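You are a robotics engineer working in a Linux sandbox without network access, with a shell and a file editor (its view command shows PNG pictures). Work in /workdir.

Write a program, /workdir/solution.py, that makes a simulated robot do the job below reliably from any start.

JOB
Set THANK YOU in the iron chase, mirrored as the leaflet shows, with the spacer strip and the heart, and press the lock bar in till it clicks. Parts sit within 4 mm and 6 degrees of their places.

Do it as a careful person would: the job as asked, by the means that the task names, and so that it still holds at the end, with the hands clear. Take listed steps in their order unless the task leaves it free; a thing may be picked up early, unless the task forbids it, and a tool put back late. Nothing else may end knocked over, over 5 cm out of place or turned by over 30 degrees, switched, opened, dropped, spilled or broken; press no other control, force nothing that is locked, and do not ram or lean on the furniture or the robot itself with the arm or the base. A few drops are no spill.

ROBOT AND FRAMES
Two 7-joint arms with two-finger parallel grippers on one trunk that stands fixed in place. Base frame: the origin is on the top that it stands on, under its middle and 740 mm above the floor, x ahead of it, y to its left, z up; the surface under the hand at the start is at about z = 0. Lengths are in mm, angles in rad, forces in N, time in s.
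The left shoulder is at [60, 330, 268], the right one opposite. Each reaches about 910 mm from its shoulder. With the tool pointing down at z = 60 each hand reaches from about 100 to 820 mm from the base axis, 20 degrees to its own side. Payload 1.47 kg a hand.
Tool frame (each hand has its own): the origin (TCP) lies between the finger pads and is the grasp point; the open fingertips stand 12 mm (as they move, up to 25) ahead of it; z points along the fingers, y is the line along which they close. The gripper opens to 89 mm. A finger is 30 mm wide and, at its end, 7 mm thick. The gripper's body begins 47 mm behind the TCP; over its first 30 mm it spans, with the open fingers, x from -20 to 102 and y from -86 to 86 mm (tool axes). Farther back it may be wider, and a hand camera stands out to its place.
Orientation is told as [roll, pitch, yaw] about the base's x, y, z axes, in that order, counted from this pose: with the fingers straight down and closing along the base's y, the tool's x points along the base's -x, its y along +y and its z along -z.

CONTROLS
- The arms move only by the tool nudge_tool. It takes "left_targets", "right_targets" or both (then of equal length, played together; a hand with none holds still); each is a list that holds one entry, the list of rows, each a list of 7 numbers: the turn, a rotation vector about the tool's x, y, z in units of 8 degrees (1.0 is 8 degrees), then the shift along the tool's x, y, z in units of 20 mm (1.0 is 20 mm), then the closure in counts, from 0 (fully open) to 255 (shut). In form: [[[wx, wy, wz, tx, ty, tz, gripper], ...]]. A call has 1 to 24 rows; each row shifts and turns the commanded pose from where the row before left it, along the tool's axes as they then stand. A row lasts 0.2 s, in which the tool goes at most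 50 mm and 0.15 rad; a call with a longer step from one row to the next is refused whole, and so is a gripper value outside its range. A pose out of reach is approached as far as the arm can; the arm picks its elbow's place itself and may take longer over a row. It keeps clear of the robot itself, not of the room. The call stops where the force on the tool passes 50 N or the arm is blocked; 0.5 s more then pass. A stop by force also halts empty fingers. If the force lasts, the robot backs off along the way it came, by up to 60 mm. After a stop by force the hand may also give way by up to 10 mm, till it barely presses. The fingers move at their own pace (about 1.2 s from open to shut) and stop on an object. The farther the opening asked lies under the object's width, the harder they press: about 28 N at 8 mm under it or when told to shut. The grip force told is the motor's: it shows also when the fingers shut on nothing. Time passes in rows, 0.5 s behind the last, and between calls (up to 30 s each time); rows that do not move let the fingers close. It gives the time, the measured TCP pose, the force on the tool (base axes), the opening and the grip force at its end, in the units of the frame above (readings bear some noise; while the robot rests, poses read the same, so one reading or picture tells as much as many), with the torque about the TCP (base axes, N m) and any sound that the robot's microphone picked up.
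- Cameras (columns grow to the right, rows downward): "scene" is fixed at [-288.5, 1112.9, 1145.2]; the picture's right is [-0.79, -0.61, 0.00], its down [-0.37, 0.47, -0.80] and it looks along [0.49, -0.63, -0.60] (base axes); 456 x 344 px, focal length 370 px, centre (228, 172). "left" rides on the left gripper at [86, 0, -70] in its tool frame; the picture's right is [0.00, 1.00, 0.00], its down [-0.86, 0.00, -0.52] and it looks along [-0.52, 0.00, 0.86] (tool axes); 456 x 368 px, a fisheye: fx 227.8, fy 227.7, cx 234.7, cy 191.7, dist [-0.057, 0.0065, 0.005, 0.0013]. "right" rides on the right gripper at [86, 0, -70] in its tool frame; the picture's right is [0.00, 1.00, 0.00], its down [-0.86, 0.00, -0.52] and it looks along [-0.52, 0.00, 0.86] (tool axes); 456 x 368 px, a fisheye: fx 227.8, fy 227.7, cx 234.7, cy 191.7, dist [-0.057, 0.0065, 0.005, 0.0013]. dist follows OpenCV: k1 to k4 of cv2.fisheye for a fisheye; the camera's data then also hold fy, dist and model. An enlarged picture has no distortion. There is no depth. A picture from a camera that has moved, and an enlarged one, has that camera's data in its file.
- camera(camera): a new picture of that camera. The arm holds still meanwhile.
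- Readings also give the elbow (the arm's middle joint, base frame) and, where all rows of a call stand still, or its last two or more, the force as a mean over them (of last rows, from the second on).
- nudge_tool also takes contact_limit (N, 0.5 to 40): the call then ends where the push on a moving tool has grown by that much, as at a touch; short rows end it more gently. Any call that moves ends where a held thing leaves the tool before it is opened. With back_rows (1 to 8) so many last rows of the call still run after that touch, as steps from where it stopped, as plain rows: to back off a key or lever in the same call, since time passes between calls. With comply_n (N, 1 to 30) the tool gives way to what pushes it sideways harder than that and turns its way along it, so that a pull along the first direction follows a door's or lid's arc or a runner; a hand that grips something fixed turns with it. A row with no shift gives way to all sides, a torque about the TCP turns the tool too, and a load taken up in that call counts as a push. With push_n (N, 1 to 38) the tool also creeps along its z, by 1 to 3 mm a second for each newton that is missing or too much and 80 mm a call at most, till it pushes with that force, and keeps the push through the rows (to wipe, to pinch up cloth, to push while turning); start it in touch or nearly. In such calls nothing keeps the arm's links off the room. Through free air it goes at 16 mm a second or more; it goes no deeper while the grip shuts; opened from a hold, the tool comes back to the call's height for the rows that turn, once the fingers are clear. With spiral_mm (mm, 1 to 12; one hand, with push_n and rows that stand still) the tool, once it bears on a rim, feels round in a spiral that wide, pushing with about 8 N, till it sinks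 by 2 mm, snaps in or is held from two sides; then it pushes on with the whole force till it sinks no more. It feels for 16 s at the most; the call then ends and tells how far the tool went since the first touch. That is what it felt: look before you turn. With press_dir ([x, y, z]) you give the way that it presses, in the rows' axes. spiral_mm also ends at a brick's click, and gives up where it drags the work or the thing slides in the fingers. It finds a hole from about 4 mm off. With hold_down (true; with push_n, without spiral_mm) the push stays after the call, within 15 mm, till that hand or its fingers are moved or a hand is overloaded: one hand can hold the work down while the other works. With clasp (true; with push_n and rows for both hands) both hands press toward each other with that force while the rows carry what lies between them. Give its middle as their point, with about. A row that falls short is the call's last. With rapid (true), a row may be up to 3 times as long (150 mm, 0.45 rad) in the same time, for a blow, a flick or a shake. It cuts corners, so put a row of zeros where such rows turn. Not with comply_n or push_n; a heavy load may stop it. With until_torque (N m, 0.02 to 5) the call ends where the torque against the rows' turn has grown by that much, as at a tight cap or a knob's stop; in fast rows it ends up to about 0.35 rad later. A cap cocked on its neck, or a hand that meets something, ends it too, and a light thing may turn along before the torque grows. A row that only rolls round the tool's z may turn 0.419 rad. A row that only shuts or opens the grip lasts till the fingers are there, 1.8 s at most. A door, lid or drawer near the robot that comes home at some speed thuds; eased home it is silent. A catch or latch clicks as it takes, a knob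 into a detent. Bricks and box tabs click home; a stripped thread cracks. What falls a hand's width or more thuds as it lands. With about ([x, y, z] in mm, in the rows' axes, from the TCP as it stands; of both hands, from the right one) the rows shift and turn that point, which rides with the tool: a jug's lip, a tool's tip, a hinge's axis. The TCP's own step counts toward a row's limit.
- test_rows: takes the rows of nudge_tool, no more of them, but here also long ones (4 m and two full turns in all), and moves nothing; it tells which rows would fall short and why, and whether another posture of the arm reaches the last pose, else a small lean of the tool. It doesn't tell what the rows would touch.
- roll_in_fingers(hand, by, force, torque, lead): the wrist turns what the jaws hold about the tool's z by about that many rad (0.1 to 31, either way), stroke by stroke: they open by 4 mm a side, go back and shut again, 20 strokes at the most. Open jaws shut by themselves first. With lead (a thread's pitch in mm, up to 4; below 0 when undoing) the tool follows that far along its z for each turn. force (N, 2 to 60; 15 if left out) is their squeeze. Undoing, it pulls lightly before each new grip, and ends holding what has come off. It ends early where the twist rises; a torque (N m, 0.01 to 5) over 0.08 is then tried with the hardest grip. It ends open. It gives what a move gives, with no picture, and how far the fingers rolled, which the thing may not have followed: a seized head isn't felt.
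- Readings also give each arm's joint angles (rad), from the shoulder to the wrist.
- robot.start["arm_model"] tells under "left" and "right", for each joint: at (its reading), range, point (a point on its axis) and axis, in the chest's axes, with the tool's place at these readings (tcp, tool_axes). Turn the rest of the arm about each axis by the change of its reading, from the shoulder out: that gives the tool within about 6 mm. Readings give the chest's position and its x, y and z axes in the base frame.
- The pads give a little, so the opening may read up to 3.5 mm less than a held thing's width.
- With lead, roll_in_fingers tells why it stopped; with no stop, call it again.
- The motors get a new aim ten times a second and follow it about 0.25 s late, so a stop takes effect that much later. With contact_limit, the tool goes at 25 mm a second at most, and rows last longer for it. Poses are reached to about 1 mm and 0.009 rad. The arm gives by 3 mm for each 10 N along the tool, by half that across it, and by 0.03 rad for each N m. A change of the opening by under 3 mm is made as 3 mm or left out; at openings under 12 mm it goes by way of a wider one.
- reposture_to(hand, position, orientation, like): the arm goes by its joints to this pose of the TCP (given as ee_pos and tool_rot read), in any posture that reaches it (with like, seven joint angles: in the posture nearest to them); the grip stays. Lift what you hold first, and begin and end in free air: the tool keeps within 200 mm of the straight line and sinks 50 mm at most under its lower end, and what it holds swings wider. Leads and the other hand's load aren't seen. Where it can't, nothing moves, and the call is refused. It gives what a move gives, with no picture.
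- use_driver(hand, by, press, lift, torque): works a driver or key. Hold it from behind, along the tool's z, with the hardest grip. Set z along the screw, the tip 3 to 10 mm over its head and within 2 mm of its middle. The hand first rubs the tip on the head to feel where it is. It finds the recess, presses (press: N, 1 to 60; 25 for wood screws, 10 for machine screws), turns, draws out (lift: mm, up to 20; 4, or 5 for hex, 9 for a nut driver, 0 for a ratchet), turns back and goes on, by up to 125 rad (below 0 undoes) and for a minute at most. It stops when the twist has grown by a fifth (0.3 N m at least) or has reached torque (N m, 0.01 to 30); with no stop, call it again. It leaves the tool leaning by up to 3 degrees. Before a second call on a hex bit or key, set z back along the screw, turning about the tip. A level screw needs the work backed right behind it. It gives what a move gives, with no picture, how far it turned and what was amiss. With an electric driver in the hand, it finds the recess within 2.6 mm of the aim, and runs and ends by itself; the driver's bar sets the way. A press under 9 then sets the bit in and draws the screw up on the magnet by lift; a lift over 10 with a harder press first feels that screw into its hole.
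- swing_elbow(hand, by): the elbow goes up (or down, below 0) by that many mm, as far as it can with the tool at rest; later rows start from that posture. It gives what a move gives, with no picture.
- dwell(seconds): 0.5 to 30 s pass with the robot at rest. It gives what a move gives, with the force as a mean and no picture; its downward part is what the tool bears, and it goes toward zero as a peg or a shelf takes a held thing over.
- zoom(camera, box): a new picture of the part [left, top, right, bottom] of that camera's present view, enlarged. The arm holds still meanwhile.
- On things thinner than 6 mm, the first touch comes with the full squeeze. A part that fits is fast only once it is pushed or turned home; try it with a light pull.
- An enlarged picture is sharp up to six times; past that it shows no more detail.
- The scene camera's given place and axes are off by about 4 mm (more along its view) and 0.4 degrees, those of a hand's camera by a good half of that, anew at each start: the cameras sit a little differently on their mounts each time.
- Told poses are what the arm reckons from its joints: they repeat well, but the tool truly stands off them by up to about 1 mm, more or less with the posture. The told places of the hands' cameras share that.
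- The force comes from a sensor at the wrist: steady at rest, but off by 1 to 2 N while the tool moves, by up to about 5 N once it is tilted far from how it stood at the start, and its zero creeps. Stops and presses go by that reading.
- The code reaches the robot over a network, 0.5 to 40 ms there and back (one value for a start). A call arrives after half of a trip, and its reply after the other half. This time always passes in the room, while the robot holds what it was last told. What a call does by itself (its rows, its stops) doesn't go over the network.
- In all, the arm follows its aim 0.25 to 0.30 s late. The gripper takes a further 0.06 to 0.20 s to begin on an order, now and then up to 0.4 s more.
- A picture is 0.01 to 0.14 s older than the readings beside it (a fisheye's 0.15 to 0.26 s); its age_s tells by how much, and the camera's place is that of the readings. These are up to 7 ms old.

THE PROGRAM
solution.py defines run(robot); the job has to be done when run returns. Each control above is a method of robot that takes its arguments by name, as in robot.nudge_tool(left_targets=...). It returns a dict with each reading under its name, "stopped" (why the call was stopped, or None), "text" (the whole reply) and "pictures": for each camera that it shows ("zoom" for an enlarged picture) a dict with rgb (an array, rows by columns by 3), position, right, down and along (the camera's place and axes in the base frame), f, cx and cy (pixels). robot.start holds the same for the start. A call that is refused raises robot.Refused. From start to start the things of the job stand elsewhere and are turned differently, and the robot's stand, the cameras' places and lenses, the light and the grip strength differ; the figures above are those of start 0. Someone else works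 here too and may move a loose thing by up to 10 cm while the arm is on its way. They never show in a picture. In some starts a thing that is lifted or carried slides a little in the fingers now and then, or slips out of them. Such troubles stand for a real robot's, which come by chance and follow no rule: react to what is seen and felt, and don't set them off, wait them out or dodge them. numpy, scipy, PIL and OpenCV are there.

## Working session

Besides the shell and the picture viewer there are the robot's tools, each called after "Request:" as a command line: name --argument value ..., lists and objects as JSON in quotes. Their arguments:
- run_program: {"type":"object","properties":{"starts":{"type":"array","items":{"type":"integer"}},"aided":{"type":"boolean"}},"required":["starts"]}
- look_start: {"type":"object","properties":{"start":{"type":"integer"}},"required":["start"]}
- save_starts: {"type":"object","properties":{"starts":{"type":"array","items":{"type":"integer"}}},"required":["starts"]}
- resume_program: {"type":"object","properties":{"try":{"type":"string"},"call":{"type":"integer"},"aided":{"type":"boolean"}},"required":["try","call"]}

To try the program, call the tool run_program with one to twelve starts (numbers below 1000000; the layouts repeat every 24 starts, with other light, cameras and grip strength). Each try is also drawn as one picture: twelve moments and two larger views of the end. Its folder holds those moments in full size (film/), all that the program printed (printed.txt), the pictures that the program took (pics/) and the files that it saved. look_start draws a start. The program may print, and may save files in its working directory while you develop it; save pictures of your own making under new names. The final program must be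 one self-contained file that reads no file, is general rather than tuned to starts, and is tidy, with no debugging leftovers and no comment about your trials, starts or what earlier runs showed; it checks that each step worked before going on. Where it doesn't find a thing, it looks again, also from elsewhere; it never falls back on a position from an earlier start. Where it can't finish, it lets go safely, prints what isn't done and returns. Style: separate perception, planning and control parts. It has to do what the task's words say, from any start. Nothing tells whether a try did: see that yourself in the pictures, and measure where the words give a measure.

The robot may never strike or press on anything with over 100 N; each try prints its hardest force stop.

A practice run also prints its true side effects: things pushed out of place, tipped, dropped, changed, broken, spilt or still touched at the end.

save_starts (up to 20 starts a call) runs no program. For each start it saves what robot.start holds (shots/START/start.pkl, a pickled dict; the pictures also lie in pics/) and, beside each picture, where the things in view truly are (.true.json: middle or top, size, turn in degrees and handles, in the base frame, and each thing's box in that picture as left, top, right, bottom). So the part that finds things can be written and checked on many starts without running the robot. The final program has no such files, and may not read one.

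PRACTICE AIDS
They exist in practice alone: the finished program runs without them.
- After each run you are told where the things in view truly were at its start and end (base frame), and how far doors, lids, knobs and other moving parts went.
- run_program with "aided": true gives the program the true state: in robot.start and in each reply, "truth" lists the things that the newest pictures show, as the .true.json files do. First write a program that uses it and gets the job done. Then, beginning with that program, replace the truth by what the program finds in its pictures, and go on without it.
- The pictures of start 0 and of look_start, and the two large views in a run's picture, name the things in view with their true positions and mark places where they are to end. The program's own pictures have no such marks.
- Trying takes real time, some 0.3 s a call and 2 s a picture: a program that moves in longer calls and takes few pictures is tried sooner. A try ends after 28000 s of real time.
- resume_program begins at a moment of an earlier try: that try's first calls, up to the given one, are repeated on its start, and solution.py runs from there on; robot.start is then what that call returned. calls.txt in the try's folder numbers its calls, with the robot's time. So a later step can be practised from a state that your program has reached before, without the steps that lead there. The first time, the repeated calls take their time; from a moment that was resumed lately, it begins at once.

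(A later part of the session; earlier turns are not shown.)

```bash
cd /workdir && cat src/d_planning.py
```

```text
class World:
    """Where things were seen last."""

    def __init__(self, columns):
        self.columns = columns      # where the arms stand
        self.mat = None
        self.leaflet = None
        self.chase = None
        self.loose = {}             # poses in the base frame
        self.seated = {}            # how far each sticks out of its slot, to the left and the foot
        self.lost = {}              # near which point to look for a thing
        self.glimpsed = set()       # what has not been seen from close by yet
        self.blocked = []           # places on the mat at which something unseen was felt
        self.refuted = []           # (part, point) where a closer look or the fingers found nothing

    def knows(self, shape):
        if shape is CHASE:
            return self.chase is not None and CHASE not in self.lost
        return shape in self.loose or shape in self.seated

    def lose(self, shape, point):
        self.loose.pop(shape, None)
        self.lost[shape] = point

    def refute(self, shape, point):
        self.lose(shape, point)
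        self.refuted.append((shape, point))

    def from_slot(self, shape):
        """A loose part's pose, counted from its slot."""
        slot = self.chase @ slot_of(shape)
        return inverse(slot) @ nearest_twin(shape, self.loose[shape], slot)

    def misfit(self, shape):
        """How far a loose part is from lying flat in its slot; up to 1 it counts as set.

        One that rests on the rim or on another part lies much higher or more aslant than that.
        """
        frame = self.from_slot(shape)
        return max(*abs(frame[:3, 3]) / (10, 3.5 if shape is SPACER else 10, 6.5),
                   distance(frame, np.eye(4))[1] / 0.22)

    def spacer_gap(self):
        """How far the spacer stands from its slot, if it stands in the chase; else None."""
        frame = self.from_slot(SPACER)
        gap = -frame[1, 3]
        shift, angle = distance(frame, pose(-gap * Y))
        return gap if -2 < gap < 26 and shift < 5 and angle < 0.15 else None

    def count_as_set(self, shape):
        low = shape.corners(self.from_slot(shape)).min(0)
        self.seated[shape] = np.minimum(low + shape.half, 0)[:2]
        del self.loose[shape]
        self.glimpsed.discard(shape)

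    def contents(self):
        return [part for shape in self.seated for part in placed(slot_of(shape), shape.boxes)]

    def loose_boxes(self, without=None):
        return [part for shape, frame in self.loose.items() if shape is not without
                for part in placed(frame, shape.boxes)]

    def things(self, without=None):
        if self.chase is None:
            return self.loose_boxes(without)
        return self.loose_boxes(without) + placed(self.chase, chase_boxes() + self.contents())

    def supports(self, shape, frame):
        """The planes on which a part with about this middle and heading may rest."""
        if self.chase is not None and all(abs(inverse(self.chase) @ frame)[:2, 3] < BED):
            return [self.chase @ pose(BED_Z * Z)]
        level = pose(frame[:3, 3] * (1, 1, 0), rotation(heading(frame) * Z))
        middle, half = self.mat
        if shape.relief:
            inside = min(half[:2] - abs(inverse(middle) @ level)[:2, 3])
            return [pose(MAT_TOP * Z)] * int(inside > -8) + [level] * int(inside < 8)
        steps = np.arange(-70, 71, 5)
        points = apply(inverse(middle) @ level, np.outer(steps, X))
        on_mat = steps[(abs(points[:, :2]) < half[:2]).all(1)]
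        if len(on_mat) < 2:
            return [level]
        slope = MAT_TOP / (70 + abs(on_mat).min())
        tipped = level @ pose(70 * slope * Z, rotation(-slope * np.sign(on_mat.mean()) * Y))
        return [pose(MAT_TOP * Z)] * int(abs(on_mat).min() < 15) + [tipped] * (len(on_mat) < 18)

    def leaflet_boxes(self):
        """The room behind the leaflet's front, which leans back by about 35 degrees."""
        if not self.leaflet:
            return []
        x, low, high = self.leaflet
        return placed(pose((x - 6, 0, 0), rotation(0.6 * Y)),
                      [box((0, low - 25, -20), (150, high + 25, 340))])

    def robot_boxes(self, point):
        """The robot's mast, and its round columns as they face the point."""
        mast = [box((-110, -46, 0), (46, 46, 105)), box((-150, -18, 0), (18, 18, 600))]
        return mast + [part for at in self.columns for part in placed(
            pose((*at, 0), rotation(np.arctan2(*(point[:2] - at)[::-1]) * Z)),
            [box((-64, -45, 0), (64, 45, 14)), box((-50, -42, 0), (50, 42, 330))])]

    def obstacles(self, near, without=None):
        return ([TABLE] + ([self.mat] if self.mat else [])
                + self.leaflet_boxes() + self.robot_boxes(near) + self.things(without))

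    def merit(self, shape, fit):
        return fit.score - 0.15 * sum(np.linalg.norm(point - fit.frame[:3, 3]) < 15
                                      for other, point in self.refuted if other is shape)

    def take_in(self, sightings):
        """Keeps the best sighting of each part that lies where a part can lie."""
        def overlap(shape, frame, boxes):
            return bool(boxes) and gaps([frame], shape.boxes, boxes)[0] < -7

        def bare_floor(shape, frame):
            """The steel floor of the lock bar's empty slot looks much like the bar's back."""
            return (shape is LOCK_BAR and frame[2, 2] < 0.7 and self.knows(CHASE)
                    and all(abs(inverse(self.chase @ slot_of(shape)) @ frame)[:3, 3] < (20, 6, 9)))

        done, taken = set(self.seated), self.leaflet_boxes()
        if self.knows(CHASE):
            done.add(CHASE)
            taken += placed(self.chase, self.contents())
        for shape, fit in sorted(sightings, key=lambda sighting: -self.merit(*sighting)):
            frame, known = fit.frame, self.loose.get(shape)
            if (shape in done or self.merit(shape, fit) < 0.55 or not -12 < frame[2, 3] < 70
                    or bare_floor(shape, frame)
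                    or (shape is not CHASE and overlap(shape, frame, taken))):
                continue
            done.add(shape)
            self.lost.pop(shape, None)
            if shape is CHASE:
                self.chase = frame
                self.glimpsed.add(shape)
                continue
            if known is not None:
                shift, angle = distance(known, nearest_twin(shape, frame, known))
                if shift < 12 and (angle < 0.2 or shape is LOCK_BAR):
                    taken += placed(known, shape.boxes)
                    continue
                if fit.score < 0.8:
                    continue
            taken += placed(frame, shape.boxes)
            self.loose = {other: at for other, at in self.loose.items()
                          if not overlap(other, at, placed(frame, shape.boxes))} | {shape: frame}
            self.glimpsed.add(shape)


@dataclass
class Transfer:
    """One hand takes a part and brings it to a goal: a pose on the mat, or None for its slot."""
    arm: Arm
    frame: np.ndarray       # the part's pose
    grasp: np.ndarray       # the tool's pose in the part's frame
    opening: float          # of the fingers on their way down
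    cost: float
    goal: np.ndarray = None


STANDOFF = 55.0             # how far over a grasp the hand stands to look
HOVER = 36.0                # how far over its slot a part is held to look
GRIP_DEPTH = {SPACER: 11.0, LOCK_BAR: 7.0}
PAD = np.array([(x, 0, -z) for x in np.arange(-13, 14, 2.0) for z in np.arange(1.5, 26, 2.0)])
MEETINGS = np.array(list(product((300, 340, 380, 420), (-120, -60, 0, 60, 120), (85, 130, 200))))
PASSING_OFFSET = 32.0
PRESS_LIMIT = 45.0          # N


def grip_width(shape, grasp):
    return 2 * shape.half @ abs(grasp[:3, 1])


def standoff(frame, grasp):
    return frame @ pose(STANDOFF * upper_axis(frame)) @ grasp


def next_up(up):
    """The side that a toppled block is to have on top after a quarter turn."""
    return X if up[2] else Z


def grasps(shape, up, across, depths, leans, offsets):
    """Grasps from the side `up` that close along `across`: a list of (grasp, cost).

    A depth is that of the fingers' lowest corner; an offset runs along the tool's x.
    """
    tip = fingertip(2 * shape.half @ abs(across))
    found = []
    for sign, depth, lean, offset in product((1, -1), depths, leans, offsets):
        upright = np.c_[np.cross(up, sign * across), sign * across, -up]
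        axes, slant = upright @ rotation(lean * Y), abs(np.sin(lean))
        end = up * (shape.half @ abs(up) - depth + 6 * slant) + offset * upright[:, 0]
        touching = apply(pose(end, axes), PAD)
        touching = touching[(abs(touching) < shape.half - 0.5).all(1)]
        if len(touching) > 14:
            cost = 25 / len(touching) + 0.05 * abs(touching.mean(0) @ upright[:, 0]) + 3 * slant
            found.append((pose(end - tip * axes[:, 2], axes), cost))
    return found


class Planner:
    """Chooses hands, grasps, places and ways.  It moves nothing."""

    def __init__(self, world, arms):
        self.world, self.arms = world, arms
        self.failures = {arm: [] for arm in arms}       # tool poses that came to nothing

    def reach_costs(self, arm, *stages):
        """What it costs to take the tool through its poses of the stages, one after the other."""
        costs, last = arm.costs(*stages), np.array(stages[-1])
        for tool in self.failures[arm]:
            costs += 8 * ((np.linalg.norm(last[:, :3, 3] - tool[:3, 3], axis=1) < 25)
                          & (abs(last[:, :3, :3] - tool[:3, :3]).max((1, 2)) < 0.15))
        return costs

    def entry(self, shape):
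        """Where a part goes down, counted from its slot, so as to miss its neighbours."""
        before, above = neighbours(shape)
        x, y = {SPACER: (-3.5, -17.0), LOCK_BAR: (0.0, -3.5)}.get(shape, (-4.0, -3.0))
        for other in before[-1:]:
            x += self.world.seated[other][0]
        for line in above[-1:]:
            y += min(self.world.seated[other][1] for other in line)
        return np.array([x, max(y, -21.0), 0.0])

    def release_heights(self, shape, tools, reserve=0.0):
        """How high over its slot a part has to be let go, held so, for the fingers to be clear."""
        obstacles = chase_boxes() + self.world.contents()
        fingers = finger_boxes(shape.size[1] + 3)
        spots = [self.entry(shape)]
        if shape is not SPACER:
            spots += [0 * X, reserve * (X - Y)]
        heights = np.full(len(tools), np.inf)
        for height in np.arange(14.0, -0.1, -0.5):
            room = [gaps(pose(spot + height * Z) @ slot_of(shape) @ np.array(tools), fingers,
                         obstacles) for spot in spots]
            heights[np.min(room, 0) > 0.9] = height
        return heights

    def seating_grasps(self, shape):
        """For each hand, the grasps with which it can put the part in its slot, cheapest first."""
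        offsets = (-24, -12, 0, 12, 24) if shape in STRIPS else (-12, -8, -5, -2, 0, 2, 5, 8, 12)
        options = grasps(shape, Z, Y, [GRIP_DEPTH.get(shape, 8.0)], (0, 0.3, -0.3, 0.55, -0.55),
                         offsets)
        tools, costs = np.array([tool for tool, _ in options]), np.array([c for _, c in options])
        heights = self.release_heights(shape, tools, reserve=2.0)
        costs += 0.4 * (heights - heights.min()) if heights.min() < np.inf else np.inf
        slot = self.world.chase @ pose(self.entry(shape)) @ slot_of(shape)
        low = np.array([slot @ pose(min(h, 14) * Z) @ tool for h, tool in zip(heights, tools)])
        obstacles = self.world.obstacles(slot[:3, 3], shape)
        costs[gaps(low, hand_boxes(shape.size[1] + 3), obstacles) < 0.3] = np.inf
        options = {}
        for arm in self.arms:
            total = costs + self.reach_costs(arm, slot @ pose(HOVER * Z) @ tools, low)
            options[arm] = [(tools[k], total[k]) for k in np.argsort(total) if total[k] < np.inf]
        return options

    def holding_costs(self, arm, shape, frames, tools):
        """What it costs to take (or leave) a part at each pose with each grasp, and how wide the
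        fingers may stand there."""
        low = np.array(frames) @ np.array(tools)
        costs = self.reach_costs(arm, [standoff(*pair) for pair in zip(frames, tools)], low)
        openings = np.zeros(len(low))
        obstacles = self.world.obstacles(low[:, :3, 3].mean(0), shape)
        widths = np.round([grip_width(shape, tool) for tool in tools], 1)
        for width, spare in product(set(widths), (14.0, 7.0)):
            rows = np.flatnonzero((widths == width) & (costs < np.inf) & (openings == 0))
            if len(rows):
                boxes = hand_boxes(width + spare) + finger_boxes(width)
                openings[rows[gaps(low[rows], boxes, obstacles) > 1.2]] = width + spare
        return np.where(openings > 0, costs + (openings < widths + 10), np.inf), openings

    def pickups(self, arm, shape, frame, options):
        """The transfers that begin with one of these grasps, as far as they are possible."""
        if not options:
            return []
        costs, openings = self.holding_costs(arm, shape, [frame] * len(options),
                                             [tool for tool, _ in options])
        return [Transfer(arm, frame, tool, opening, cost + more)
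                for (tool, cost), more, opening in zip(options, costs, openings) if more < np.inf]

    def free_places(self, shape, up):
        """Poses on the mat with the side `up` on top, between the arms and away from other things."""
        middle, half = self.world.mat
        spots = np.array(list(product(range(250, 480, 25), range(-300, 301, 25))))
        others = (self.world.things(shape) + self.world.leaflet_boxes()
                  + [(place, shape.half + 20) for place in self.world.blocked])
        places = []
        for angle in np.arange(8) * np.pi / 4:
            frames = np.array([pose((*spot, MAT_TOP), rotation(angle * Z))
                               for spot in spots]) @ lying(shape, up)
            corners = (inverse(middle) @ frames @ np.c_[CORNERS * shape.half, np.ones(8)].T)[:, :2]
            free = np.flatnonzero((abs(corners).max(2) < half[:2] - 12).all(1)
                                  & (gaps(frames, shape.boxes, others) > 28))
            places += list(frames[list({free[np.hypot(*((spots[free] - near) * (2, 1)).T).argmin()]
                                        for near in ((370, 0), (340, 130), (340, -130)) if len(free)})])
        return places

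    def putdowns(self, shape, pickups, goals):
        """Each pickup with each goal (pose, cost) at which that hand can leave the part."""
        transfers = []
        for arm in self.arms:
            pairs = list(product(sorted((one for one in pickups if one.arm is arm),
                                        key=lambda one: one.cost)[:12], goals))
            if pairs:
                costs, _ = self.holding_costs(arm, shape, [goal for _, (goal, _) in pairs],
                                              [one.grasp for one, _ in pairs])
                transfers += [replace(one, goal=goal, cost=one.cost + cost + more)
                              for (one, (goal, cost)), more in zip(pairs, costs) if more < np.inf]
        return transfers

    def resting_place(self, arm, shape, grasp):
        """Where a hand can best leave the part that it holds, or None."""
        up = upper_axis(turn(np.pi * X) @ inverse(grasp))
        goals = self.staging_goals(shape, up, self.onward_grasps(shape, up))
        goals += [(place, 50.0) for place in self.free_places(shape, up)]
        found = self.putdowns(shape, [Transfer(arm, None, grasp, 0.0, 0.0)], goals)
        return min(found, key=lambda one: one.cost).goal if found else None

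    def onward_grasps(self, shape, up):
        """For each hand, the grasps that bring a part on from lying with that side up.

        With its face up it goes to its slot.  Else a strip is taken off its middle, for the other
        hand to take over, and a block by a leaning hand that can tip it upright.
        """
        if up[2] == 1:
            return self.seating_grasps(shape)
        if shape in STRIPS:
            deepest = min(2 * shape.half @ abs(up) - 2.5, 12.0)
            options = grasps(shape, up, np.cross(up, X), [deepest], [0], [PASSING_OFFSET])
        else:
            options = grasps(shape, up, np.cross(up, next_up(up)), (26.0, 21.0, 16.0, 12.0, 8.0),
                             (0.6, -0.6, 0.97, -0.97), (-8, -4, 0, 4, 8, 14, -14, 20, -20))
            options = [(tool, cost) for tool, cost in sorted(options, key=lambda one: one[1])
                       if tool[:3, 2] @ next_up(up) < 0 and gaps(
                           [lying(shape, side) @ tool for side in (up, next_up(up))],
                           hand_boxes(grip_width(shape, tool) + 7), [TABLE]).min() > 2.5][:12]
        return {arm: [] if arm.tuck and shape in STRIPS else options for arm in self.arms}

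    def staging_goals(self, shape, up, onward):
        """Free places from which the part can go on, each with what that will cost."""
        places = self.free_places(shape, up)
        costs = np.full(len(places), np.inf)
        for arm, options in onward.items():
            for tool, cost in options[:6] if places else []:
                costs = np.minimum(costs, cost + self.holding_costs(arm, shape, places,
                                                                    [tool] * len(places))[0])
        return [(place, 4 + cost) for place, cost in zip(places, costs) if cost < np.inf]

    def transfers(self, shape, frame):
        """The ways to bring a part that lies there nearer to its slot, the best first."""
        up = upper_axis(frame)
        onward = self.onward_grasps(shape, up)
        twins = [frame] + [frame @ turn(np.pi * Z)] * int(shape.reversible and up[2] == 1)
        found = [one for arm in self.arms for twin in twins
                 for one in self.pickups(arm, shape, twin, onward[arm])]
        if shape.relief and up[2] < 1:
            found = self.putdowns(shape, found,
                                  [(place, -4.0) for place in self.free_places(shape, next_up(up))])
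        if min((one.cost for one in found), default=np.inf) > 6:
            offsets = (-55, -40, -20, 0, 20, 40, 55) if shape in STRIPS else (-14, -7, 0, 7, 14)
            options = [option for across in np.eye(3)
                       if across @ up == 0 and 2 * shape.half @ across < 60
                       for option in grasps(shape, up, across, (12.0, 7.0, 4.5),
                                            (0, 0.35, -0.35, 0.7), offsets)]
            pickups = [one for arm in self.arms
                       for one in self.pickups(arm, shape, frame, options)]
            found += self.putdowns(shape, pickups, self.staging_goals(shape, up, onward))
        return sorted(found, key=lambda one: one.cost)

    def meeting(self, shape, side, grasp):
        """Where a hand offers the strip that it holds, and the other hand's grasp on it.

        The hands lean 45 degrees apart, with their cameras toward opposite ends of the strip.
        They meet low over a free part of the mat, where a slip does least harm.
        """
        face = Z if abs(grasp[2, 1]) > 0.7 else grasp[:3, 1].round()
        taking = min((tool for tool, _ in grasps(shape, face, np.cross(face, X), [12.0], [0],
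                                                 [PASSING_OFFSET])),
                     key=lambda tool: tool[:3, 0] @ grasp[:3, 0])
        giver, taker = sorted((arm for arm in self.arms if not arm.tuck),
                              key=lambda arm: arm.side != side)
        sign = np.sign(giver.base[1])
        along, down = sign * np.sign(face @ grasp[:3, 1]) * X, unit(np.array([0, -sign, -1.0]))
        tool = pose(PASSING_OFFSET * along - 8 * down, np.c_[along, np.cross(down, along), down])
        offers = np.array([pose(point, rotation(angle * Z)) @ tool
                           for point in MEETINGS for angle in (0, 0.3, -0.3, 0.6, -0.6)])
        frames = offers @ inverse(grasp)
        takes, fallen = frames @ taking, frames.copy()
        fallen[:, 2, 3] = 20
        obstacles = self.world.obstacles(MEETINGS.mean(0), shape)
        room = np.minimum(gaps(offers, hand_boxes(55), obstacles),
                          gaps(takes, hand_boxes(55), obstacles))
        room_below = gaps(fallen, shape.boxes, self.world.things(shape) + self.world.leaflet_boxes())
        costs = (self.reach_costs(giver, offers)
                 + self.reach_costs(taker, takes @ pose(-150 * Z), takes)
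                 + 0.03 * frames[:, 2, 3] + 0.03 * np.clip(70 - room_below, 0, 70) + 100 * (room < 20))
        return offers[np.argmin(costs)], taking

    def stops(self, shape, plan):
        """The tool's poses at the end of a transfer: where it arrives and where it goes then."""
        if plan.goal is not None:
            return [pose(45 * Z) @ plan.goal @ plan.grasp, plan.goal @ plan.grasp]
        if upper_axis(plan.frame)[2] < 1:
            return [self.meeting(shape, plan.arm.side, plan.grasp)[0]]
        return [self.world.chase @ pose(self.entry(shape) + height * Z) @ slot_of(shape) @ plan.grasp
                for height in (HOVER, 6.0)]

    def pokes(self, spot, yaws, busy):
        """Tool poses that put the shut fingertips on a spot, turned by one of the yaws against
        its axes: a list of (arm, pose), the best first."""
        leans = (0.0, 0.3, -0.3, 0.55, -0.55)
        tools = np.array([spot @ turn(lean * Y) @ tool_pose(fingertip(0) * Z, yaw)
                          for yaw in yaws for lean in leans])
        costs = 5 * np.abs(leans * len(yaws))
        costs[gaps(tools, hand_boxes(0)[6:], self.world.obstacles(spot[:3, 3])) < 5] = np.inf
        return self.ranked(busy, costs, tools, pose(STANDOFF * Z) @ tools, tools)

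    def way_out(self, shape, busy):
        """A shift after which a part can be taken, and the pokes that could draw it there."""
        frame = self.world.loose[shape]
        room = np.array([gaps([frame], shape.boxes, [thing])[0]
                         for thing in self.world.obstacles(frame[:3, 3], shape)])
        for length, angle in product((15, 30, 50), np.arange(8) * np.pi / 4):
            way = length * rotation((heading(frame) + angle) * Z)[:, 0]
            passing = [pose(share * way) @ frame for share in (0.25, 0.5, 0.75, 1)]
            left = np.array([gaps(passing, shape.boxes, [thing]).min()
                             for thing in self.world.obstacles(frame[:3, 3], shape)])
            if all(left > np.minimum(room - 0.5, 2)) and self.transfers(shape, passing[2]):
                up = upper_axis(frame)
                top = frame @ pose(shape.half * up + shape.relief * (up[2] > 0) * Z) @ inverse(
                    pose(axes=lying(shape, up)[:3, :3]))
                return way, self.pokes(top, np.arange(4) * np.pi / 2, busy)
        return None, []

    def ranked(self, busy, costs, tools, *stages):
        """The tool poses as (arm, pose), the cheapest first; the `busy` arm is preferred."""
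        found = [(cost + 0.6 * (arm is not busy), arm, tool) for arm in self.arms
                 for cost, tool in zip(costs + self.reach_costs(arm, *stages), tools)]
        return [(arm, tool) for cost, arm, tool in sorted(found, key=lambda one: one[0])
                if cost < np.inf]

    def viewpoints(self, target, eyes, busy):
        """Tool poses that put a camera at one of the eyes with the target in plain sight:
        a list of (arm, pose), the best first."""
        tools = [pose(eye, tool[:3, :3]) @ pose(-CAMERA_IN_TOOL[:3, 3]) for eye in eyes
                 for tool in (tool_pose((0, 0, 0), yaw, pitch) for pitch in (0, 0.25)
                              for yaw in np.arange(8) * np.pi / 4)]
        sight = unit(np.array([apply(inverse(tool), target) for tool in tools])
                     - CAMERA_IN_TOOL[:3, 3])
        costs = 4 * np.linalg.norm(sight - (-0.3, 0, 0.95), axis=1)
        costs[(costs > 2.4) | (gaps(tools, hand_boxes(FULLY_OPEN),
                                    self.world.obstacles(target)) < 15)] = np.inf
        return self.ranked(busy, costs, tools, tools)

    def routes(self, arm, start, roll, end, boxes, carried):
        """Series of waypoints round the arm's column, as low as is clear for the boxes on the tool.

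        The tool may spin either way, as far as the last joint, now at `roll`, allows.
        """
        (r0, a0), (r1, a1) = arm.polar(start[:3, 3]), arm.polar(end[:3, 3])
        tilts = [rotation_vector(rotation(-tool_yaw(frame) * Z) @ frame[:3, :3] @ TOOL_DOWN)
                 for frame in (start, end)]
        obstacles = grown([TABLE], 36) + self.world.leaflet_boxes() + self.world.things(carried)
        farthest = max(start[0, 3], end[0, 3], 380)
        centring = a1 - a0 + arm.sense * roll
        off = wrap(tool_yaw(end) - tool_yaw(start) - centring)
        for spin in centring + np.array([off, off - 2 * np.pi * np.sign(off)][:1 + (abs(off) > 2.3)]):
            count = int(max(np.linalg.norm(end[:3, 3] - start[:3, 3]) / 30, abs(spin) / 0.12)) + 2
            way = []
            for t in np.linspace(0, 1, count):
                x, y = arm.base + (r0 + t * (r1 - r0)) * rotation((a0 + t * (a1 - a0)) * Z)[:2, 0]
                way.append(pose((min(x, farthest), y, start[2, 3] + t * (end[2, 3] - start[2, 3])),
                                rotation((tool_yaw(start) + t * spin) * Z)
                                @ rotation(tilts[0] + t * (tilts[1] - tilts[0])) @ TOOL_DOWN))
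            for height in (0, 80, 95, 110, 130, 160, 200, 260, 330):
                lifted = [raised(frame, height) for frame in way]
                if gaps(lifted, boxes, obstacles).min() > 8:
                    break
            yield lifted + [end]
```

```bash
cd /workdir && cat dev/ag.sh; for s in 141 132; do echo == $s; grep -E 'Again|DRAG|REFUSED' runs/026_start$s/log.txt | cut -c1-130 | tail -32; done
```

```text
#!/bin/bash
for r in /workdir/runs/$1_start*; do echo "== ${r##*/} $(tail -1 $r/log.txt | cut -d' ' -f2-)"; grep -E "${2:-Again|False [0-9t]|DRAG|short|REFUSED}" $r/log.txt | grep -v -E 'PICK| plan ' | sed -e 's/array(//g; s/  */ /g' | awk '{k=$3" "$4" "$5" "$6" "$7; c[k]++; if(c[k]<=2) print}' | cut -c1-${3:-140} | head -${4:-14}; done
== 141
#243 433s Again: the arm does not get there.
#249 435s Again: the arm does not get there.
#313 528s Again: the Y has slid too far in the fingers.
#502 787s Again: the arm does not get out of the way.
#523 804s Again: the arm does not get out of the way.
#534 806s Again: the arm does not get out of the way.
#545 808s Again: the arm does not get out of the way.
#556 810s Again: the arm does not get out of the way.
#567 812s Again: the arm does not get out of the way.
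#578 813s Again: the arm does not get out of the way.
#589 815s Again: the arm does not get out of the way.
#600 817s Again: the arm does not get out of the way.
#611 819s Again: the arm does not get out of the way.
#622 821s Again: the arm does not get out of the way.
#633 823s Again: the arm does not get out of the way.
#644 824s Again: the arm does not get out of the way.
#655 826s Again: the arm does not get out of the way.
#666 828s Again: the arm does not get out of the way.
#677 830s Again: the arm does not get out of the way.
#688 832s Again: the arm does not get out of the way.
#699 834s Again: the arm does not get out of the way.
#710 836s Again: the arm does not get out of the way.
#721 838s Again: the arm does not get out of the way.
#732 840s Again: the arm does not get out of the way.
#743 841s Again: the arm does not get out of the way.
#754 843s Again: the arm does not get out of the way.
#765 845s Again: the arm does not get out of the way.
== 132
#461 750s Again: the arm does not get out of the way.
#481 766s Again: the arm does not get out of the way.
#492 768s Again: the arm does not get out of the way.
#503 770s Again: the arm does not get out of the way.
#514 772s Again: the arm does not get out of the way.
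#525 774s Again: the arm does not get out of the way.
#536 776s Again: the arm does not get out of the way.
#547 778s Again: the arm does not get out of the way.
#558 779s Again: the arm does not get out of the way.
#569 781s Again: the arm does not get out of the way.
#580 783s Again: the arm does not get out of the way.
#591 785s Again: the arm does not get out of the way.
#602 787s Again: the arm does not get out of the way.
#613 788s Again: the arm does not get out of the way.
#624 790s Again: the arm does not get out of the way.
#635 792s Again: the arm does not get out of the way.
#646 794s Again: the arm does not get out of the way.
#657 796s Again: the arm does not get out of the way.
#668 797s Again: the arm does not get out of the way.
#679 799s Again: the arm does not get out of the way.
#690 801s Again: the arm does not get out of the way.
#701 803s Again: the arm does not get out of the way.
#712 805s Again: the arm does not get out of the way.
#723 806s Again: the arm does not get out of the way.
```

```bash
cd /workdir && grep -nE '^#(4[89][0-9]|50[0-9]|51[0-9]|52[0-4]) ' runs/026_start141/log.txt | cut -c1-260 | head -70; cat src/e_control.py; cat src/c_kinematics.py
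```

```text
204:#486 776s offered lock bar 0.84 [3.25 -0.77 -0.70 r[-0.2  0.2 -2.1]]
205:#492 785s   TEST left hand would fall short: row 17, 18 (row 17: joint 5, 6 at its end (1 is at the shoulder); short by 25.0 mm and 0.052 rad; another posture of the arm reaches the last pose)
206:#493 785s   TEST left hand would fall short: row 17, 18 (row 17: joint 6, 7 at its end (1 is at the shoulder); short by 60.0 mm and 0.209 rad; another posture of the arm reaches the last pose)
207:#494 785s   TEST left hand would fall short: row 17, 18 (row 17: joint 5, 6 at its end (1 is at the shoulder); short by 31.0 mm and 0.035 rad; another posture of the arm reaches the last pose)
208:#495 785s   TEST left hand would fall short: row 14, 15, 16, 17, 18 (row 14: joint 3, 5, 6 at its end (1 is at the shoulder); short by 22.0 mm and 0.035 rad; another posture of the arm reaches the last pose)
209:#496 785s   TEST left hand would fall short: row 4, 12, 13, 14, 15, 16, 17, 18 (row 4: the arm would meet the robot's body; short by 19.0 mm and 0.105 rad; another posture of the arm reaches the last pose)
210:#498 787s   TEST left hand would fall short: row 17, 18 (row 17: joint 5, 6 at its end (1 is at the shoulder); short by 24.0 mm and 0.052 rad; another posture of the arm reaches the last pose)
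211:#499 787s   TEST left hand would fall short: row 17, 18 (row 17: joint 6, 7 at its end (1 is at the shoulder); short by 69.0 mm and 0.244 rad; another posture of the arm reaches the last pose)
212:#500 787s   TEST left hand would fall short: row 17, 18 (row 17: joint 5, 6 at its end (1 is at the shoulder); short by 39.0 mm and 0.052 rad; another posture of the arm reaches the last pose)
213:#501 787s   TEST left hand would fall short: row 14, 15, 16, 17, 18 (row 14: joint 3, 5, 6 at its end (1 is at the shoulder); short by 41.0 mm and 0.052 rad; another posture of the arm reaches the last pose)
214:#502 787s   TEST left hand would fall short: row 12, 13, 14, 15, 16, 17, 18 (row 12: joint 6, 7 at its end (1 is at the shoulder); short by 23.0 mm and 0.14 rad; another posture of the arm reaches the last pose)
215:#502 787s Again: the arm does not get out of the way.
216:#503 787s   TEST right hand would fall short: row 8, 9, 10, 11, 12, 13, 14, 15, 16, 17, 18, 19 (row 8: the arm would meet the other arm; short by 3.0 mm and 0.105 rad; another posture of the arm reaches the last pose)
217:#508 795s held lock bar 0.87 [-0.24 1.09 0.89 r[ 0.  -1.2 -0.2]] w15.7
218:#510 800s release lock bar [-194.12 -160.17 -3.96 r[  0.3  -0.2 -88.9]] F [-0.1  0.5 -0.8]
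219:#512 802s STATE lock bar right [-0.5  0.5  1.4  2.3 -0.6  0.9 -1.8]
220:#512 802s  plan lock bar right 0 0.6 False
221:#513 802s   TEST left hand would fall short: row 2, 3, 4, 5, 6, 7, 8 (row 2: the arm would meet the other arm; short by 34.0 mm and 0.087 rad; another posture of the arm reaches the last pose)
222:#514 802s   TEST left hand would fall short: row 2, 3, 4, 5, 6, 7, 8 (row 2: the arm would meet the other arm; short by 50.0 mm and 0.209 rad; another posture of the arm reaches the last pose)
223:#515 802s   TEST left hand would fall short: row 2, 3, 4, 5, 6, 7, 8, 16 (row 2: the arm would meet the other arm; short by 34.0 mm and 0.035 rad; another posture of the arm reaches the last pose)
224:#516 802s   TEST left hand would fall short: row 2, 3, 4, 5, 6, 7, 15, 16, 17, 18 (row 2: the arm would meet the other arm; short by 34.0 mm and 0.035 rad; another posture of the arm reaches the last pose)
225:#517 802s   TEST left hand would fall short: row 2, 3, 4, 5, 6, 7, 8, 14, 15, 16, 17, 18 (row 2: the arm would meet the other arm; short by 56.0 mm and 0.314 rad; another posture of the arm reaches the last pose)
226:#518 804s   ! nudge_ left hand out of reach, approached as far as the arm can: row 1 (row 1: the arm would meet the other arm; short by 12.0 mm and 0.0 rad) [0.2, -0.6, -0.3]
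227:#518 804s   short left [50.35  0.  ] [258. -46. 243.] [ 2.7  0.9 -2.2  2.6 -1.6 -0.9  0.3] [ 0.2 -0.6 -0.3]
228:#519 804s   TEST left hand would fall short: row 2, 3, 4, 5, 6, 7 (row 2: the arm would meet the other arm; short by 44.0 mm and 0.105 rad; another posture of the arm reaches the last pose)
229:#520 804s   TEST left hand would fall short: row 2, 3, 4, 5, 6, 7, 8 (row 2: the arm would meet the other arm; short by 61.0 mm and 0.244 rad; another posture of the arm reaches the last pose)
230:#521 804s   TEST left hand would fall short: row 2, 3, 4, 5, 6, 7, 16 (row 2: the arm would meet the other arm; short by 44.0 mm and 0.052 rad; another posture of the arm reaches the last pose)
231:#522 804s   TEST left hand would fall short: row 2, 3, 4, 5, 6, 7, 15, 16, 17, 18 (row 2: the arm would meet the other arm; short by 44.0 mm and 0.052 rad; another posture of the arm reaches the last pose)
232:#523 804s   TEST left hand would fall short: row 2, 3, 4, 5, 6, 7, 8, 9, 14, 15, 16, 17, 18 (row 2: the arm would meet the other arm; short by 65.0 mm and 0.367 rad; another posture of the arm reaches the last pose)
233:#523 804s Again: the arm does not get out of the way.
234:#523 804s STATE lock bar right [-0.5  0.5  1.4  2.3 -0.6  0.9 -1.8]
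235:#523 804s  plan lock bar right 0 0.6 False
236:#524 804s   TEST left hand would fall short: row 2, 3, 4, 5, 6, 7 (row 2: the arm would meet the other arm; short by 44.0 mm and 0.105 rad; another posture of the arm reaches the last pose)


# =============================================================================
# Control
# =============================================================================

class Trouble(Exception):
    """A step did not work out; the caller may look again and repeat it."""


class DeadEnd(Exception):
    """The job cannot be finished."""


class Hand:
    """One arm with its gripper."""

    def __init__(self, robot, side):
        self.robot, self.side = robot, side
        self.arms = {tuck: Arm(robot.start, side, tuck) for tuck in (0, 1, -1)}
        self.clicks = 0
        self.read(robot.start)
        self.aim = self.pose.copy()     # the commanded pose, from which rows count
        self.closure = 0.0
        self.part = self.grasp = None   # what it holds, and the tool's pose in that part's frame

    def read(self, reply):
        side = self.side
        self.reply = reply
        self.pose = pose(reply[side + "_ee_pos"],
                         Rotation.from_euler("xyz", reply[side + "_tool_rot"]).as_matrix()
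                         @ TOOL_DOWN)
        self.joints = np.array(reply[side + "_joint angles"])
        self.force = np.array(reply[side + "_wrist_force"])
        self.opening = reply[side + "_width"]
        sounds = reply["text"].partition("heard:")[2]
        self.clicks += "snap" in sounds or "click" in sounds

    @property
    def arm(self):
        return self.arms[tuck_of(self.joints)]

    def load_boxes(self):
        return placed(inverse(self.grasp), self.part.boxes) if self.part else []

    def boxes(self):
        return hand_boxes(min(self.opening, FULLY_OPEN)) + self.load_boxes()

    def part_pose(self):
        return self.pose @ inverse(self.grasp)

    def holds(self):
        return self.part is not None and -5 < self.opening - grip_width(self.part, self.grasp) < 2

    def rows(self, waypoints, step, swivel=0.14):
        rows, last = [], self.aim
        for waypoint in waypoints:
            shift = waypoint[:3, 3] - last[:3, 3]
            spin = rotation_vector(last[:3, :3].T @ waypoint[:3, :3])
            count = int(max(np.linalg.norm(shift) / step, np.linalg.norm(spin) / swivel)) + 1
            for k in range(count):
                axes = last[:3, :3] @ rotation(spin * k / count)
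                row = [*spin / count / np.radians(8), *axes.T @ shift / count / 20, self.closure]
                rows.append([float(value) for value in row])
            last = waypoint
        return rows

    def nudge(self, rows, **options):
        self.read(self.robot.nudge_tool(**{self.side + "_targets": [rows]}, **options))
        return not self.reply["stopped"] and "out of reach" not in self.reply["text"]

    def can_follow(self, before, route, after):
        """Asks the robot, without moving, whether the arm gets through all these waypoints."""
        chosen = np.unique(np.linspace(0, len(route) - 2, 17).round().astype(int))
        rows = self.rows([*before, *(route[k] for k in chosen), route[-1], *after], 1000.0, 4.0)
        return "fall short" not in self.robot.test_rows(**{self.side + "_targets": [rows]})["text"]

    def follow(self, waypoints, step=45.0, **options):
        """Moves through the waypoints in straight lines; tells whether it got to the last.

        A quick move ends with a short rest, since the arm lags and pictures are a little old.
        """
        rows = self.rows([*waypoints, *waypoints[-1:] * 2 * (step > 10)], step)
        done = all(self.nudge(rows[i:i + 24], **options) for i in range(0, len(rows), 24))
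        shift, angle = distance(self.pose, waypoints[-1])
        self.aim = (waypoints[-1] if done and shift < 1.2 and angle < 0.01 else self.pose).copy()
        return done and shift < 8 and angle < 0.06

    def feel(self, waypoints, limit=4.0, step=3.0):
        """Like follow, but slowly and only as far as nothing is in the way."""
        return self.follow(waypoints, step, contact_limit=limit)

    def shift(self, vector, step=20.0):
        return self.follow([pose(vector) @ self.aim], step)

    def press(self, direction, limit):
        """Presses harder and harder, up to the limit; tells whether something clicked."""
        clicks, zero = self.clicks, self.force
        for _ in range(24):
            self.shift(1.5 * direction)
            if self.clicks > clicks or self.reply["stopped"] or (zero - self.force) @ direction > limit:
                break
        return self.clicks > clicks

    def reposture(self, joints):
        """Goes by the joints; tells whether the arm has come to about that posture."""
        target, = self.arm.tools(joints[None])
        orientation = Rotation.from_matrix(target[:3, :3] @ TOOL_DOWN).as_euler("xyz")
        try:
            self.read(self.robot.reposture_to(hand=self.side, position=target[:3, 3].tolist(),
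                                              orientation=orientation.tolist(),
                                              like=joints.tolist()))
        except self.robot.Refused:
            return False
        self.aim = (target if distance(self.pose, target)[0] < 4 else self.pose).copy()
        return not self.reply["stopped"] and abs(self.joints - joints).max() < 0.6

    def set_opening(self, opening):
        closure = float(np.clip((FULLY_OPEN - opening) / 0.35, 0, 255))
        if closure != self.closure:
            self.closure = closure
            self.nudge([[0, 0, 0, 0, 0, 0, closure]])

    def grip(self, part, grasp):
        self.part, self.grasp = part, grasp
        self.set_opening(0)
        return self.holds()

    def release(self, spare):
        """Opens the fingers by `spare` beyond the part's width; gives the part's pose."""
        frame = self.part_pose()
        self.set_opening(grip_width(self.part, self.grasp) + spare)
        self.part = self.grasp = None
        return frame


# =============================================================================
# Planning
# =============================================================================

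TUCK_COST = 3.5
# Balls (x, y, z, radius) that roughly fill the hand, in the tool's frame.
HAND_BALLS = np.array([(0, 0, -15, 25), (0, 45, -60, 35), (0, -45, -60, 35), (75, 0, -75, 32),
                       (0, 0, -120, 42), (0, 0, -185, 42), (0, 0, -250, 45)], float)


def line_distance(points, start, end):
    way = end - start
    share = ((points - start) * way).sum(-1, keepdims=True) / (way * way).sum(-1, keepdims=True)
    return np.linalg.norm(points - start - share.clip(0, 1) * way, axis=-1)


def tuck_of(joints):
    return int(np.sign(joints[4])) * int(abs(joints[4]) > np.pi / 2)


class Arm:
    """Kinematics of one arm, for many postures at once.

    With `tuck` 1 or -1 its wrist is turned over, one way or the other.  That brings the hand in
    under the forearm, where it reaches close to the arm's own column.
    """

    def __init__(self, start, side, tuck):
        self.side, self.tuck = side, tuck
        description, chest = start["arm_model"][side], np.array(start["chest position"])
        axes, shift = np.eye(3), np.zeros(3)
        self.points, self.axes = [], []
        for angle, point, axis in zip(description["at"], np.array(description["point"]),
                                      np.array(description["axis"])):
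            self.points.append(axes @ point + shift + chest)
            self.axes.append(np.round(axes @ axis))
            undo = rotation(-angle * unit(axis))
            shift, axes = axes @ (point - undo @ point) + shift, axes @ undo
        self.tcp = axes @ description["tcp"] + shift + chest
        self.tool_axes = np.round(axes @ np.array(description["tool_axes"]).T)
        limits = np.array(description["range"])
        self.middle, self.half_range = limits.mean(1), (limits[:, 1] - limits[:, 0]) / 2
        self.base = self.points[0][:2]
        self.sense = self.axes[0][2]
        self.outward = 1.27 * np.sign(self.base[1])     # the azimuth at which it is out of the way
        mast, other = chest[:2], chest[:2] + (self.base - chest[:2]) * (1, -1)
        self.posts = [(np.r_[at, low], np.r_[at, high], radius) for at, low, high, radius in (
            (mast, 0, 85, 50), (mast, 0, 600, 25), (other, 0, 280, 75), (other, 280, 560, 115))]

    def forward(self, joints):
        """TCP positions and axes, and the joints' points and axes."""
        frame = np.tile(np.eye(3), (len(joints), 1, 1))
        at = np.tile(self.points[0], (len(joints), 1))
        points, axes = [], []
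        for i, axis in enumerate(self.axes):
            at = at + frame @ (self.points[i] - self.points[max(i - 1, 0)])
            points.append(at)
            axes.append(frame @ axis)
            cross, angle = np.cross(np.eye(3), axis), joints[:, i, None, None]
            frame = frame @ (np.eye(3) + np.sin(angle) * cross
                             + (1 - np.cos(angle)) * (cross @ cross))
        return (at + frame @ (self.tcp - self.points[6]), frame @ self.tool_axes,
                np.stack(points, 1), np.stack(axes, 1))

    def tools(self, joints):
        return np.array([pose(*pair) for pair in zip(*self.forward(joints)[:2])])

    def clearance(self, joints):
        """Roughly how far the hand and the wrist stay from the rest of the robot."""
        position, frame, points, axes = self.forward(joints)
        shoulder, hinge, wrist = points[:, 1:2], 50 * axes[:, 1:2], points[:, 5:6]
        balls = np.concatenate([position[:, None] + HAND_BALLS[:, :3] @ frame.transpose(0, 2, 1),
                                wrist + 35 * axes[:, 5:6], wrist - 35 * axes[:, 5:6],
                                wrist - 110 * axes[:, 4:5]], 1)
        links = [(shoulder * (1, 1, 0), shoulder, 76), (shoulder - hinge, shoulder + hinge, 76),
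                 (shoulder, points[:, 2:3], 76)] + self.posts
        room = np.min([line_distance(balls, start, end) - radius for start, end, radius in links], 0)
        return (room - np.r_[HAND_BALLS[:, 3], 48, 48, 45]).min(1)

    def solve(self, targets, seeds, rounds=30):
        """Joint angles near the seeds, and their margin to the limits (-1: not reached)."""
        joints = np.array(seeds, float)
        for i in range(rounds):
            position, frame, points, axes = self.forward(joints)
            error = np.c_[(targets[:, :3, 3] - position) / 300,
                          rotation_vector(targets[:, :3, :3] @ frame.transpose(0, 2, 1))]
            transposed = np.concatenate([np.cross(axes, position[:, None] - points) / 300, axes], 2)
            jacobian = transposed.transpose(0, 2, 1)
            margin = self.half_range - abs(joints - self.middle)
            ease = -np.sign(joints - self.middle) * np.clip(0.25 - margin, 0, 0.15)
            ease *= i < rounds - 5
            rest = error[..., None] - jacobian @ ease[..., None]
            step = ease + (transposed @ np.linalg.solve(jacobian @ transposed + 5e-4 * np.eye(6),
                                                        rest))[..., 0]
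            joints += step * np.minimum(1, 0.35 / (abs(step).max(1, keepdims=True) + 1e-9))
        reached = (abs(error).max(1) < 2e-3) & (points[:, 3, 2] > 330)
        return joints, np.where(reached, margin.min(1), -1.0)

    def polar(self, position):
        offset = np.asarray(position)[..., :2] - self.base
        return np.hypot(offset[..., 0], offset[..., 1]), np.arctan2(offset[..., 1], offset[..., 0])

    def seeds(self, targets):
        """Rough postures for the targets."""
        azimuth, tuck = self.polar(targets[:, :3, 3])[1], self.tuck
        seed = ([1.1 * tuck, -0.25, -0.9 * tuck, 2.8, 2.7 * tuck, -0.5, 0.55 * tuck] if tuck
                else [0, 0, 0, 2.0, 0, 1.0, np.pi])
        seeds = np.tile(seed, (len(targets), 1))
        seeds[:, 0] += self.sense * azimuth
        seeds[:, 6] = wrap(seeds[:, 6] + self.sense * (azimuth - tool_yaw(targets)))
        return seeds

    def strain(self, joints, margin):
        """What it costs to come near the joints' limits and the rest of the robot."""
        cost = (12 * np.clip(0.25 - margin, 0, 1) + 3 * np.clip(0.7 - joints[:, 3], 0, 1)
                + 0.4 * np.clip(8 - self.clearance(joints), 0, None))
        if not self.tuck:
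            cost += 2 * np.clip(abs(joints[:, 2]) - 0.3, 0, 2)
            cost += 3 * np.clip(abs(joints[:, 6]) - 2.6, 0, 1)
        return np.where((margin < 0.1) | (joints[:, 3] < 0.4), np.inf, cost)

    def costs(self, *stages):
        """What it costs to reach each target of the first stage and to go on from there to its
        targets of the later stages (infinite: out of reach)."""
        stages = np.array(stages)
        rows = self.polar(stages[..., :3, 3])[0].max(0) < (420 if self.tuck else 860)
        costs = np.where(rows, 0.0, np.inf)
        joints = self.seeds(stages[0, rows])
        for k, targets in enumerate(stages[:, rows] if rows.any() else []):
            joints, margin = self.solve(targets, joints, 14 if k else 30)
            costs[rows] = np.maximum(costs[rows], self.strain(joints, margin))
        return costs + TUCK_COST * abs(self.tuck)

    def aside(self, radius, height, yaw):
        """A tool pose out of the way on the arm's own side; the yaw counts from its azimuth."""
        return tool_pose((*self.base, height) + radius * rotation(self.outward * Z)[:, 0],
                         self.outward + yaw)

    def turnover(self, joints):
        """Postures that lead from one at the arm's side, with a straight wrist, to this tuck."""
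        goal = self.aside(300, 180, 0 if self.tuck else np.pi)[None]
        (last,), _ = self.solve(goal, self.seeds(goal))
        return [np.array([self.sense * self.outward, -0.5, 0, 2.6, roll, 0, spin])
                for roll, _, spin in np.linspace(joints[4:], last[4:], 4)] + [last]
```

```bash
cd /workdir && cat dev/hook.py
```

```text
# ---- DEV HOOK
import time as _time, pickle as _pickle
np.set_printoptions(precision=2, suppress=True, linewidth=200)
_S = dict(n=0, truth={}, t0=_time.time(), fits=[], calls=0)
def _short(n):
    n=n.replace('letter ','').replace(' block','').replace('iron ','').replace(' strip','')
    return n.upper() if len(n)==1 else n
def _show(F):
    return f"({F[0,3]:.1f},{F[1,3]:.1f},{F[2,3]:.1f} y{np.degrees(heading(F)):.1f} T{np.degrees(np.arccos(np.clip(F[2,2],-1,1))):.1f})"
def _rel(F):
    return f"[{F[0,3]:.2f} {F[1,3]:.2f} {F[2,3]:.2f} r{np.degrees(rotation_vector(F[:3,:3])).round(1)}]"
def _true(shape):
    t=_S['truth'].get(shape.name)
    return '' if not t else f"true({t['centre'][0]:.0f},{t['centre'][1]:.0f},{t['centre'][2]-shape.relief/2:.1f} y{t['yaw']:.0f} T{t['tilt']})"
import builtins as _bi
_LOG=open('log.txt','w')
def _log(*a): _bi.print(f"#{_S['n']} {_S.get('t',0):.0f}s", *a,file=_LOG,flush=True)
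def print(*a):
    _log(*a)
    if not str(a[0]).startswith('Again'): _bi.print(*a)
class _Robot:
    def __init__(s, r): s.r=r; s.start=r.start; s.Refused=r.Refused
    def __getattr__(s, name):
        def call(**k):
            try: o=getattr(s.r,name)(**k)
            except s.Refused as e:
                _S['n']+=1; _log('REFUSED',name,str(e)[:200]); raise
            _S['n']+=1; _S['calls']+=1; _S['t']=o.get('time_s',_S.get('t',0))
            for t in o.get('truth',[]) or []: _S['truth'][_short(t['name'])]=t
            extra=[l for l in o['text'].split('\n') if not l.split(':')[0].startswith(('time_s','left_','right_','chest','head')) and l.strip()]
            if name=='test_rows':
                if 'short' in o['text']: _log('  TEST',o['text'][:200])
            elif name!='zoom' and (o.get('stopped') or any(w in o['text'] for w in ('reach','heard'))): (lambda e:(e or not k.get('contact_limit')) and _log('  !',name[:6],e,o.get(('left' if 'left_targets' in k else 'right')+'_wrist_force')))(' '.join(e for e in extra if 'joints allow' not in e and 'changed by as much' not in e)[:260])
            return o
        return call
_zoom=Camera.zoom
def _z(s,p):
    v=_zoom(s,p); v.n=_S['n']; _S['fits'].append(('view',v.n,v.frame,v.focal,v.centre,s.hand.pose,s.hand.opening)); return v
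Camera.zoom=_z
_fit=fit_shape
def fit_shape(views,shape,guess,*a,**k):
    f=_fit(views,shape,guess,*a,**k); _S['last']=(f,views,k.get('boxes',())); return f
_best=best_fit
def best_fit(views,shape,guesses,reach,**k):
    f=_best(views,shape,guesses,reach,**k); _S['last']=(f,views,k.get('boxes',())); return f
_refit=refit_chase
def refit_chase(views,guess,boxes):
    f=_refit(views,guess,boxes); _S['last']=(f,views,boxes); return f
_strip=fit_strip
def fit_strip(views,shape,guess,su,boxes=()):
    f=_strip(views,shape,guess,su,boxes); _S['last']=(f,views,boxes); return f
def _wrap(cls,name,before=None,after=None):
    f=getattr(cls,name)
    def g(s,*a,**k):
        if before: before(s,*a,**k)
        r=f(s,*a,**k)
        if after: after(r,s,*a,**k)
        return r
    setattr(cls,name,g)
def _keep(kind,shape,guess):
    f,views,boxes=_S['last']; _S['fits'].append((kind,[v.n for v in views],shape.name,f.frame,f.score,guess,boxes)); return f
_wrap(Camera,'calibrate',after=lambda r,s:_log('mount',s.hand.side,None if s.mount_error is None else _rel(s.mount_error)))
_wrap(Camera,'measure',after=lambda r,s,sh,g,su,b:(lambda f:_log('measure',sh.name,r is not None,f'{f.score:.2f}',_show(f.frame),_true(sh),'vs guess',_rel(inverse(g)@f.frame)))(_keep('measure',sh,g)))
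_wrap(Planner,'transfers',after=lambda r,s,sh,fr:r and _log(' plan',sh.name,r[0].arm.side,r[0].arm.tuck,f'{r[0].cost:.1f}',r[0].goal is not None and _show(r[0].goal)))
_wrap(Camera,'measure_offered',after=lambda r,s,sh,g,b:(lambda f:_log('offered',sh.name,f'{f.score:.2f}',_rel(inverse(g)@f.frame)))(_keep('offered',sh,g)))
_wrap(Camera,'measure_held',after=lambda r,s,sh,g:(lambda f:_log('held',sh.name,f'{f.score:.2f}',r is not None and _rel(g@inverse(r)),f'w{s.hand.opening}'))(_keep('held',sh,s.hand.pose@inverse(g))))
_wrap(Camera,'measure_chase',after=lambda r,s,g,c,b,ro:(lambda f:_log('chase','above' if ro else 'hover',f'{f.score:.2f}',r is not None and _show(r),_true(CHASE),_rel(inverse(g)@(f.frame if r is None else r))))(_keep('chase',CHASE,g)))
_wrap(World,'take_in',after=lambda r,s,x:_log('world',s.leaflet and np.round(s.leaflet),'chase',s.chase is not None and _show(s.chase),'missing',[b.name for b in [*BLOCKS.values(),*STRIPS] if b not in s.loose and b not in s.seated],'off',[(k.name,_show(F),_true(k)) for k,F in s.loose.items() if k.name in _S['truth'] and np.linalg.norm(F[:2,3]-_S['truth'][k.name]['centre'][:2])>8]))
_wrap(Job,'pick',before=lambda s,h,sh,p:_log('PICK',sh.name,h.side,f'open {p.opening} tuck {tuck_of(h.joints)}','grasp',p.grasp[:3,3].round(1),p.grasp[:3,0].round(2),'goal',p.goal is not None and _show(p.goal)))
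_wrap(Hand,'reposture',after=lambda r,s,j:_log('reposture',s.side,r,tuck_of(j),s.pose[:3,3].round(),j.round(1),f'd{abs(j-s.joints).max():.2f}',s.arm.clearance(j[None]).round()))
_wrap(Hand,'release',before=lambda s,sp:_log('release',s.part.name,_rel(inverse(slot_of(s.part))@inverse(_S['job'].world.chase)@s.pose@inverse(s.grasp)) if s.part in STEPS else '','F',s.force))
def _off(j,h): return (j.offset(h).round(1),h.force.round(0)) if h.part else None
_wrap(Job,'sink',after=lambda r,s,h,sp,he,d=0:_log(' sink',r,f'to {he:.1f}',bool(h.reply['stopped']),_off(s,h)))
_feel=Hand.feel
def _f(s,w,*a,**k):
    r=_feel(s,w,*a,**k)
    if s.part in STEPS and _S.get('slide'): _log(' slide touch',not r,_off(_S['job'],s))
    return r
Hand.feel=_f
_wrap(Job,'slide',before=lambda s,*a:_S.update(slide=1),after=lambda r,s,*a:_S.update(slide=0))
_wrap(Planner,'way_out',after=lambda r,s,sh,b:_log('DRAG',sh.name,r[0],len(r[1])))
_wrap(Job,'push_spacer',before=lambda s,g:_log('PUSH',f'{g:.1f}'))
_follow=Hand.follow
def _fo(s,w,*a,**k):
    r=_follow(s,w,*a,**k)
    if not r and not k: _log('  short',s.side,np.round(distance(s.pose,w[-1]),2),s.pose[:3,3].round(),s.joints.round(1),s.force)
    return r
Hand.follow=_fo
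_wrap(Hand,'press',after=lambda r,s,*a:_log('press',r,s.force))
_wrap(World,'count_as_set',before=lambda w,sh:_log('SEATED',sh.name,f'misfit {w.misfit(sh):.2f}',_rel(w.from_slot(sh))))
_NAMES={**BLOCKS,'spacer':SPACER,'lock bar':LOCK_BAR,'chase':CHASE}
def _save(job,shape):
    w=job.world; nm=lambda d:{k.name:v for k,v in d.items()}
    st=dict(call=_S['calls'],n=_S['n'],mat=w.mat,leaflet=w.leaflet,chase=w.chase,loose=nm(w.loose),seated=nm(w.seated),lost=nm(w.lost),glimpsed=[k.name for k in w.glimpsed],active=job.active.side,
        hands={k:(h.aim,h.closure,job.cameras[k].mount_error) for k,h in job.hands.items()},truth=_S['truth'],
        start={**{k:v for k,v in _S['start'].items() if k in('arm_model','chest position')},'pictures':{k:{**{a:b for a,b in v.items() if a!='rgb'},'shape':v['rgb'].shape} for k,v in _S['start']['pictures'].items()}})
    if all(h.part is None for h in job.hands.values()):
        _S.setdefault('states',[]).append(st); _log('STATE',shape.name,job.active.side,job.active.joints.round(1))
_wrap(Job,'find',before=lambda j,sh:sh is CHASE and _save(j,(j.to_do() or STEPS[-1:])[0]))
_run=run
RESUME=None
def run(robot):
    r=_Robot(robot)
    if RESUME:
        st=RESUME['start']
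        r.start={**robot.start,**st,'pictures':{k:{**v,'rgb':np.zeros(v['shape'],np.uint8)} for k,v in st['pictures'].items()}}
        _S.update(n=RESUME['n'],calls=RESUME['call'],truth=RESUME['truth'])
    _S['start']=r.start
    init=Job.__init__
    def i2(s,r):
        init(s,r); _S['job']=s
        if RESUME:
            w=s.world; un=lambda d:{_NAMES[k]:v for k,v in d.items()}
            w.mat,w.leaflet,w.chase=RESUME['mat'],RESUME['leaflet'],RESUME['chase']
            w.loose,w.seated,w.lost=un(RESUME['loose']),un(RESUME['seated']),un(RESUME['lost'])
            w.glimpsed={_NAMES[k] for k in RESUME['glimpsed']}; s.active=s.hands[RESUME['active']]
            for k,h in s.hands.items(): h.aim,h.closure,s.cameras[k].mount_error=RESUME['hands'][k]
            sv=s.survey
            s.survey=lambda thorough: _S.get('states') and sv(thorough)
    Job.__init__=i2
    try: _run(r)
    finally:
        _pickle.dump(_S['fits'],open('fits.pkl','wb')); _pickle.dump(_S.get('states'),open('states.pkl','wb')); _log('real',round(_time.time()-_S['t0']),'cpu',round(_time.process_time()))
```

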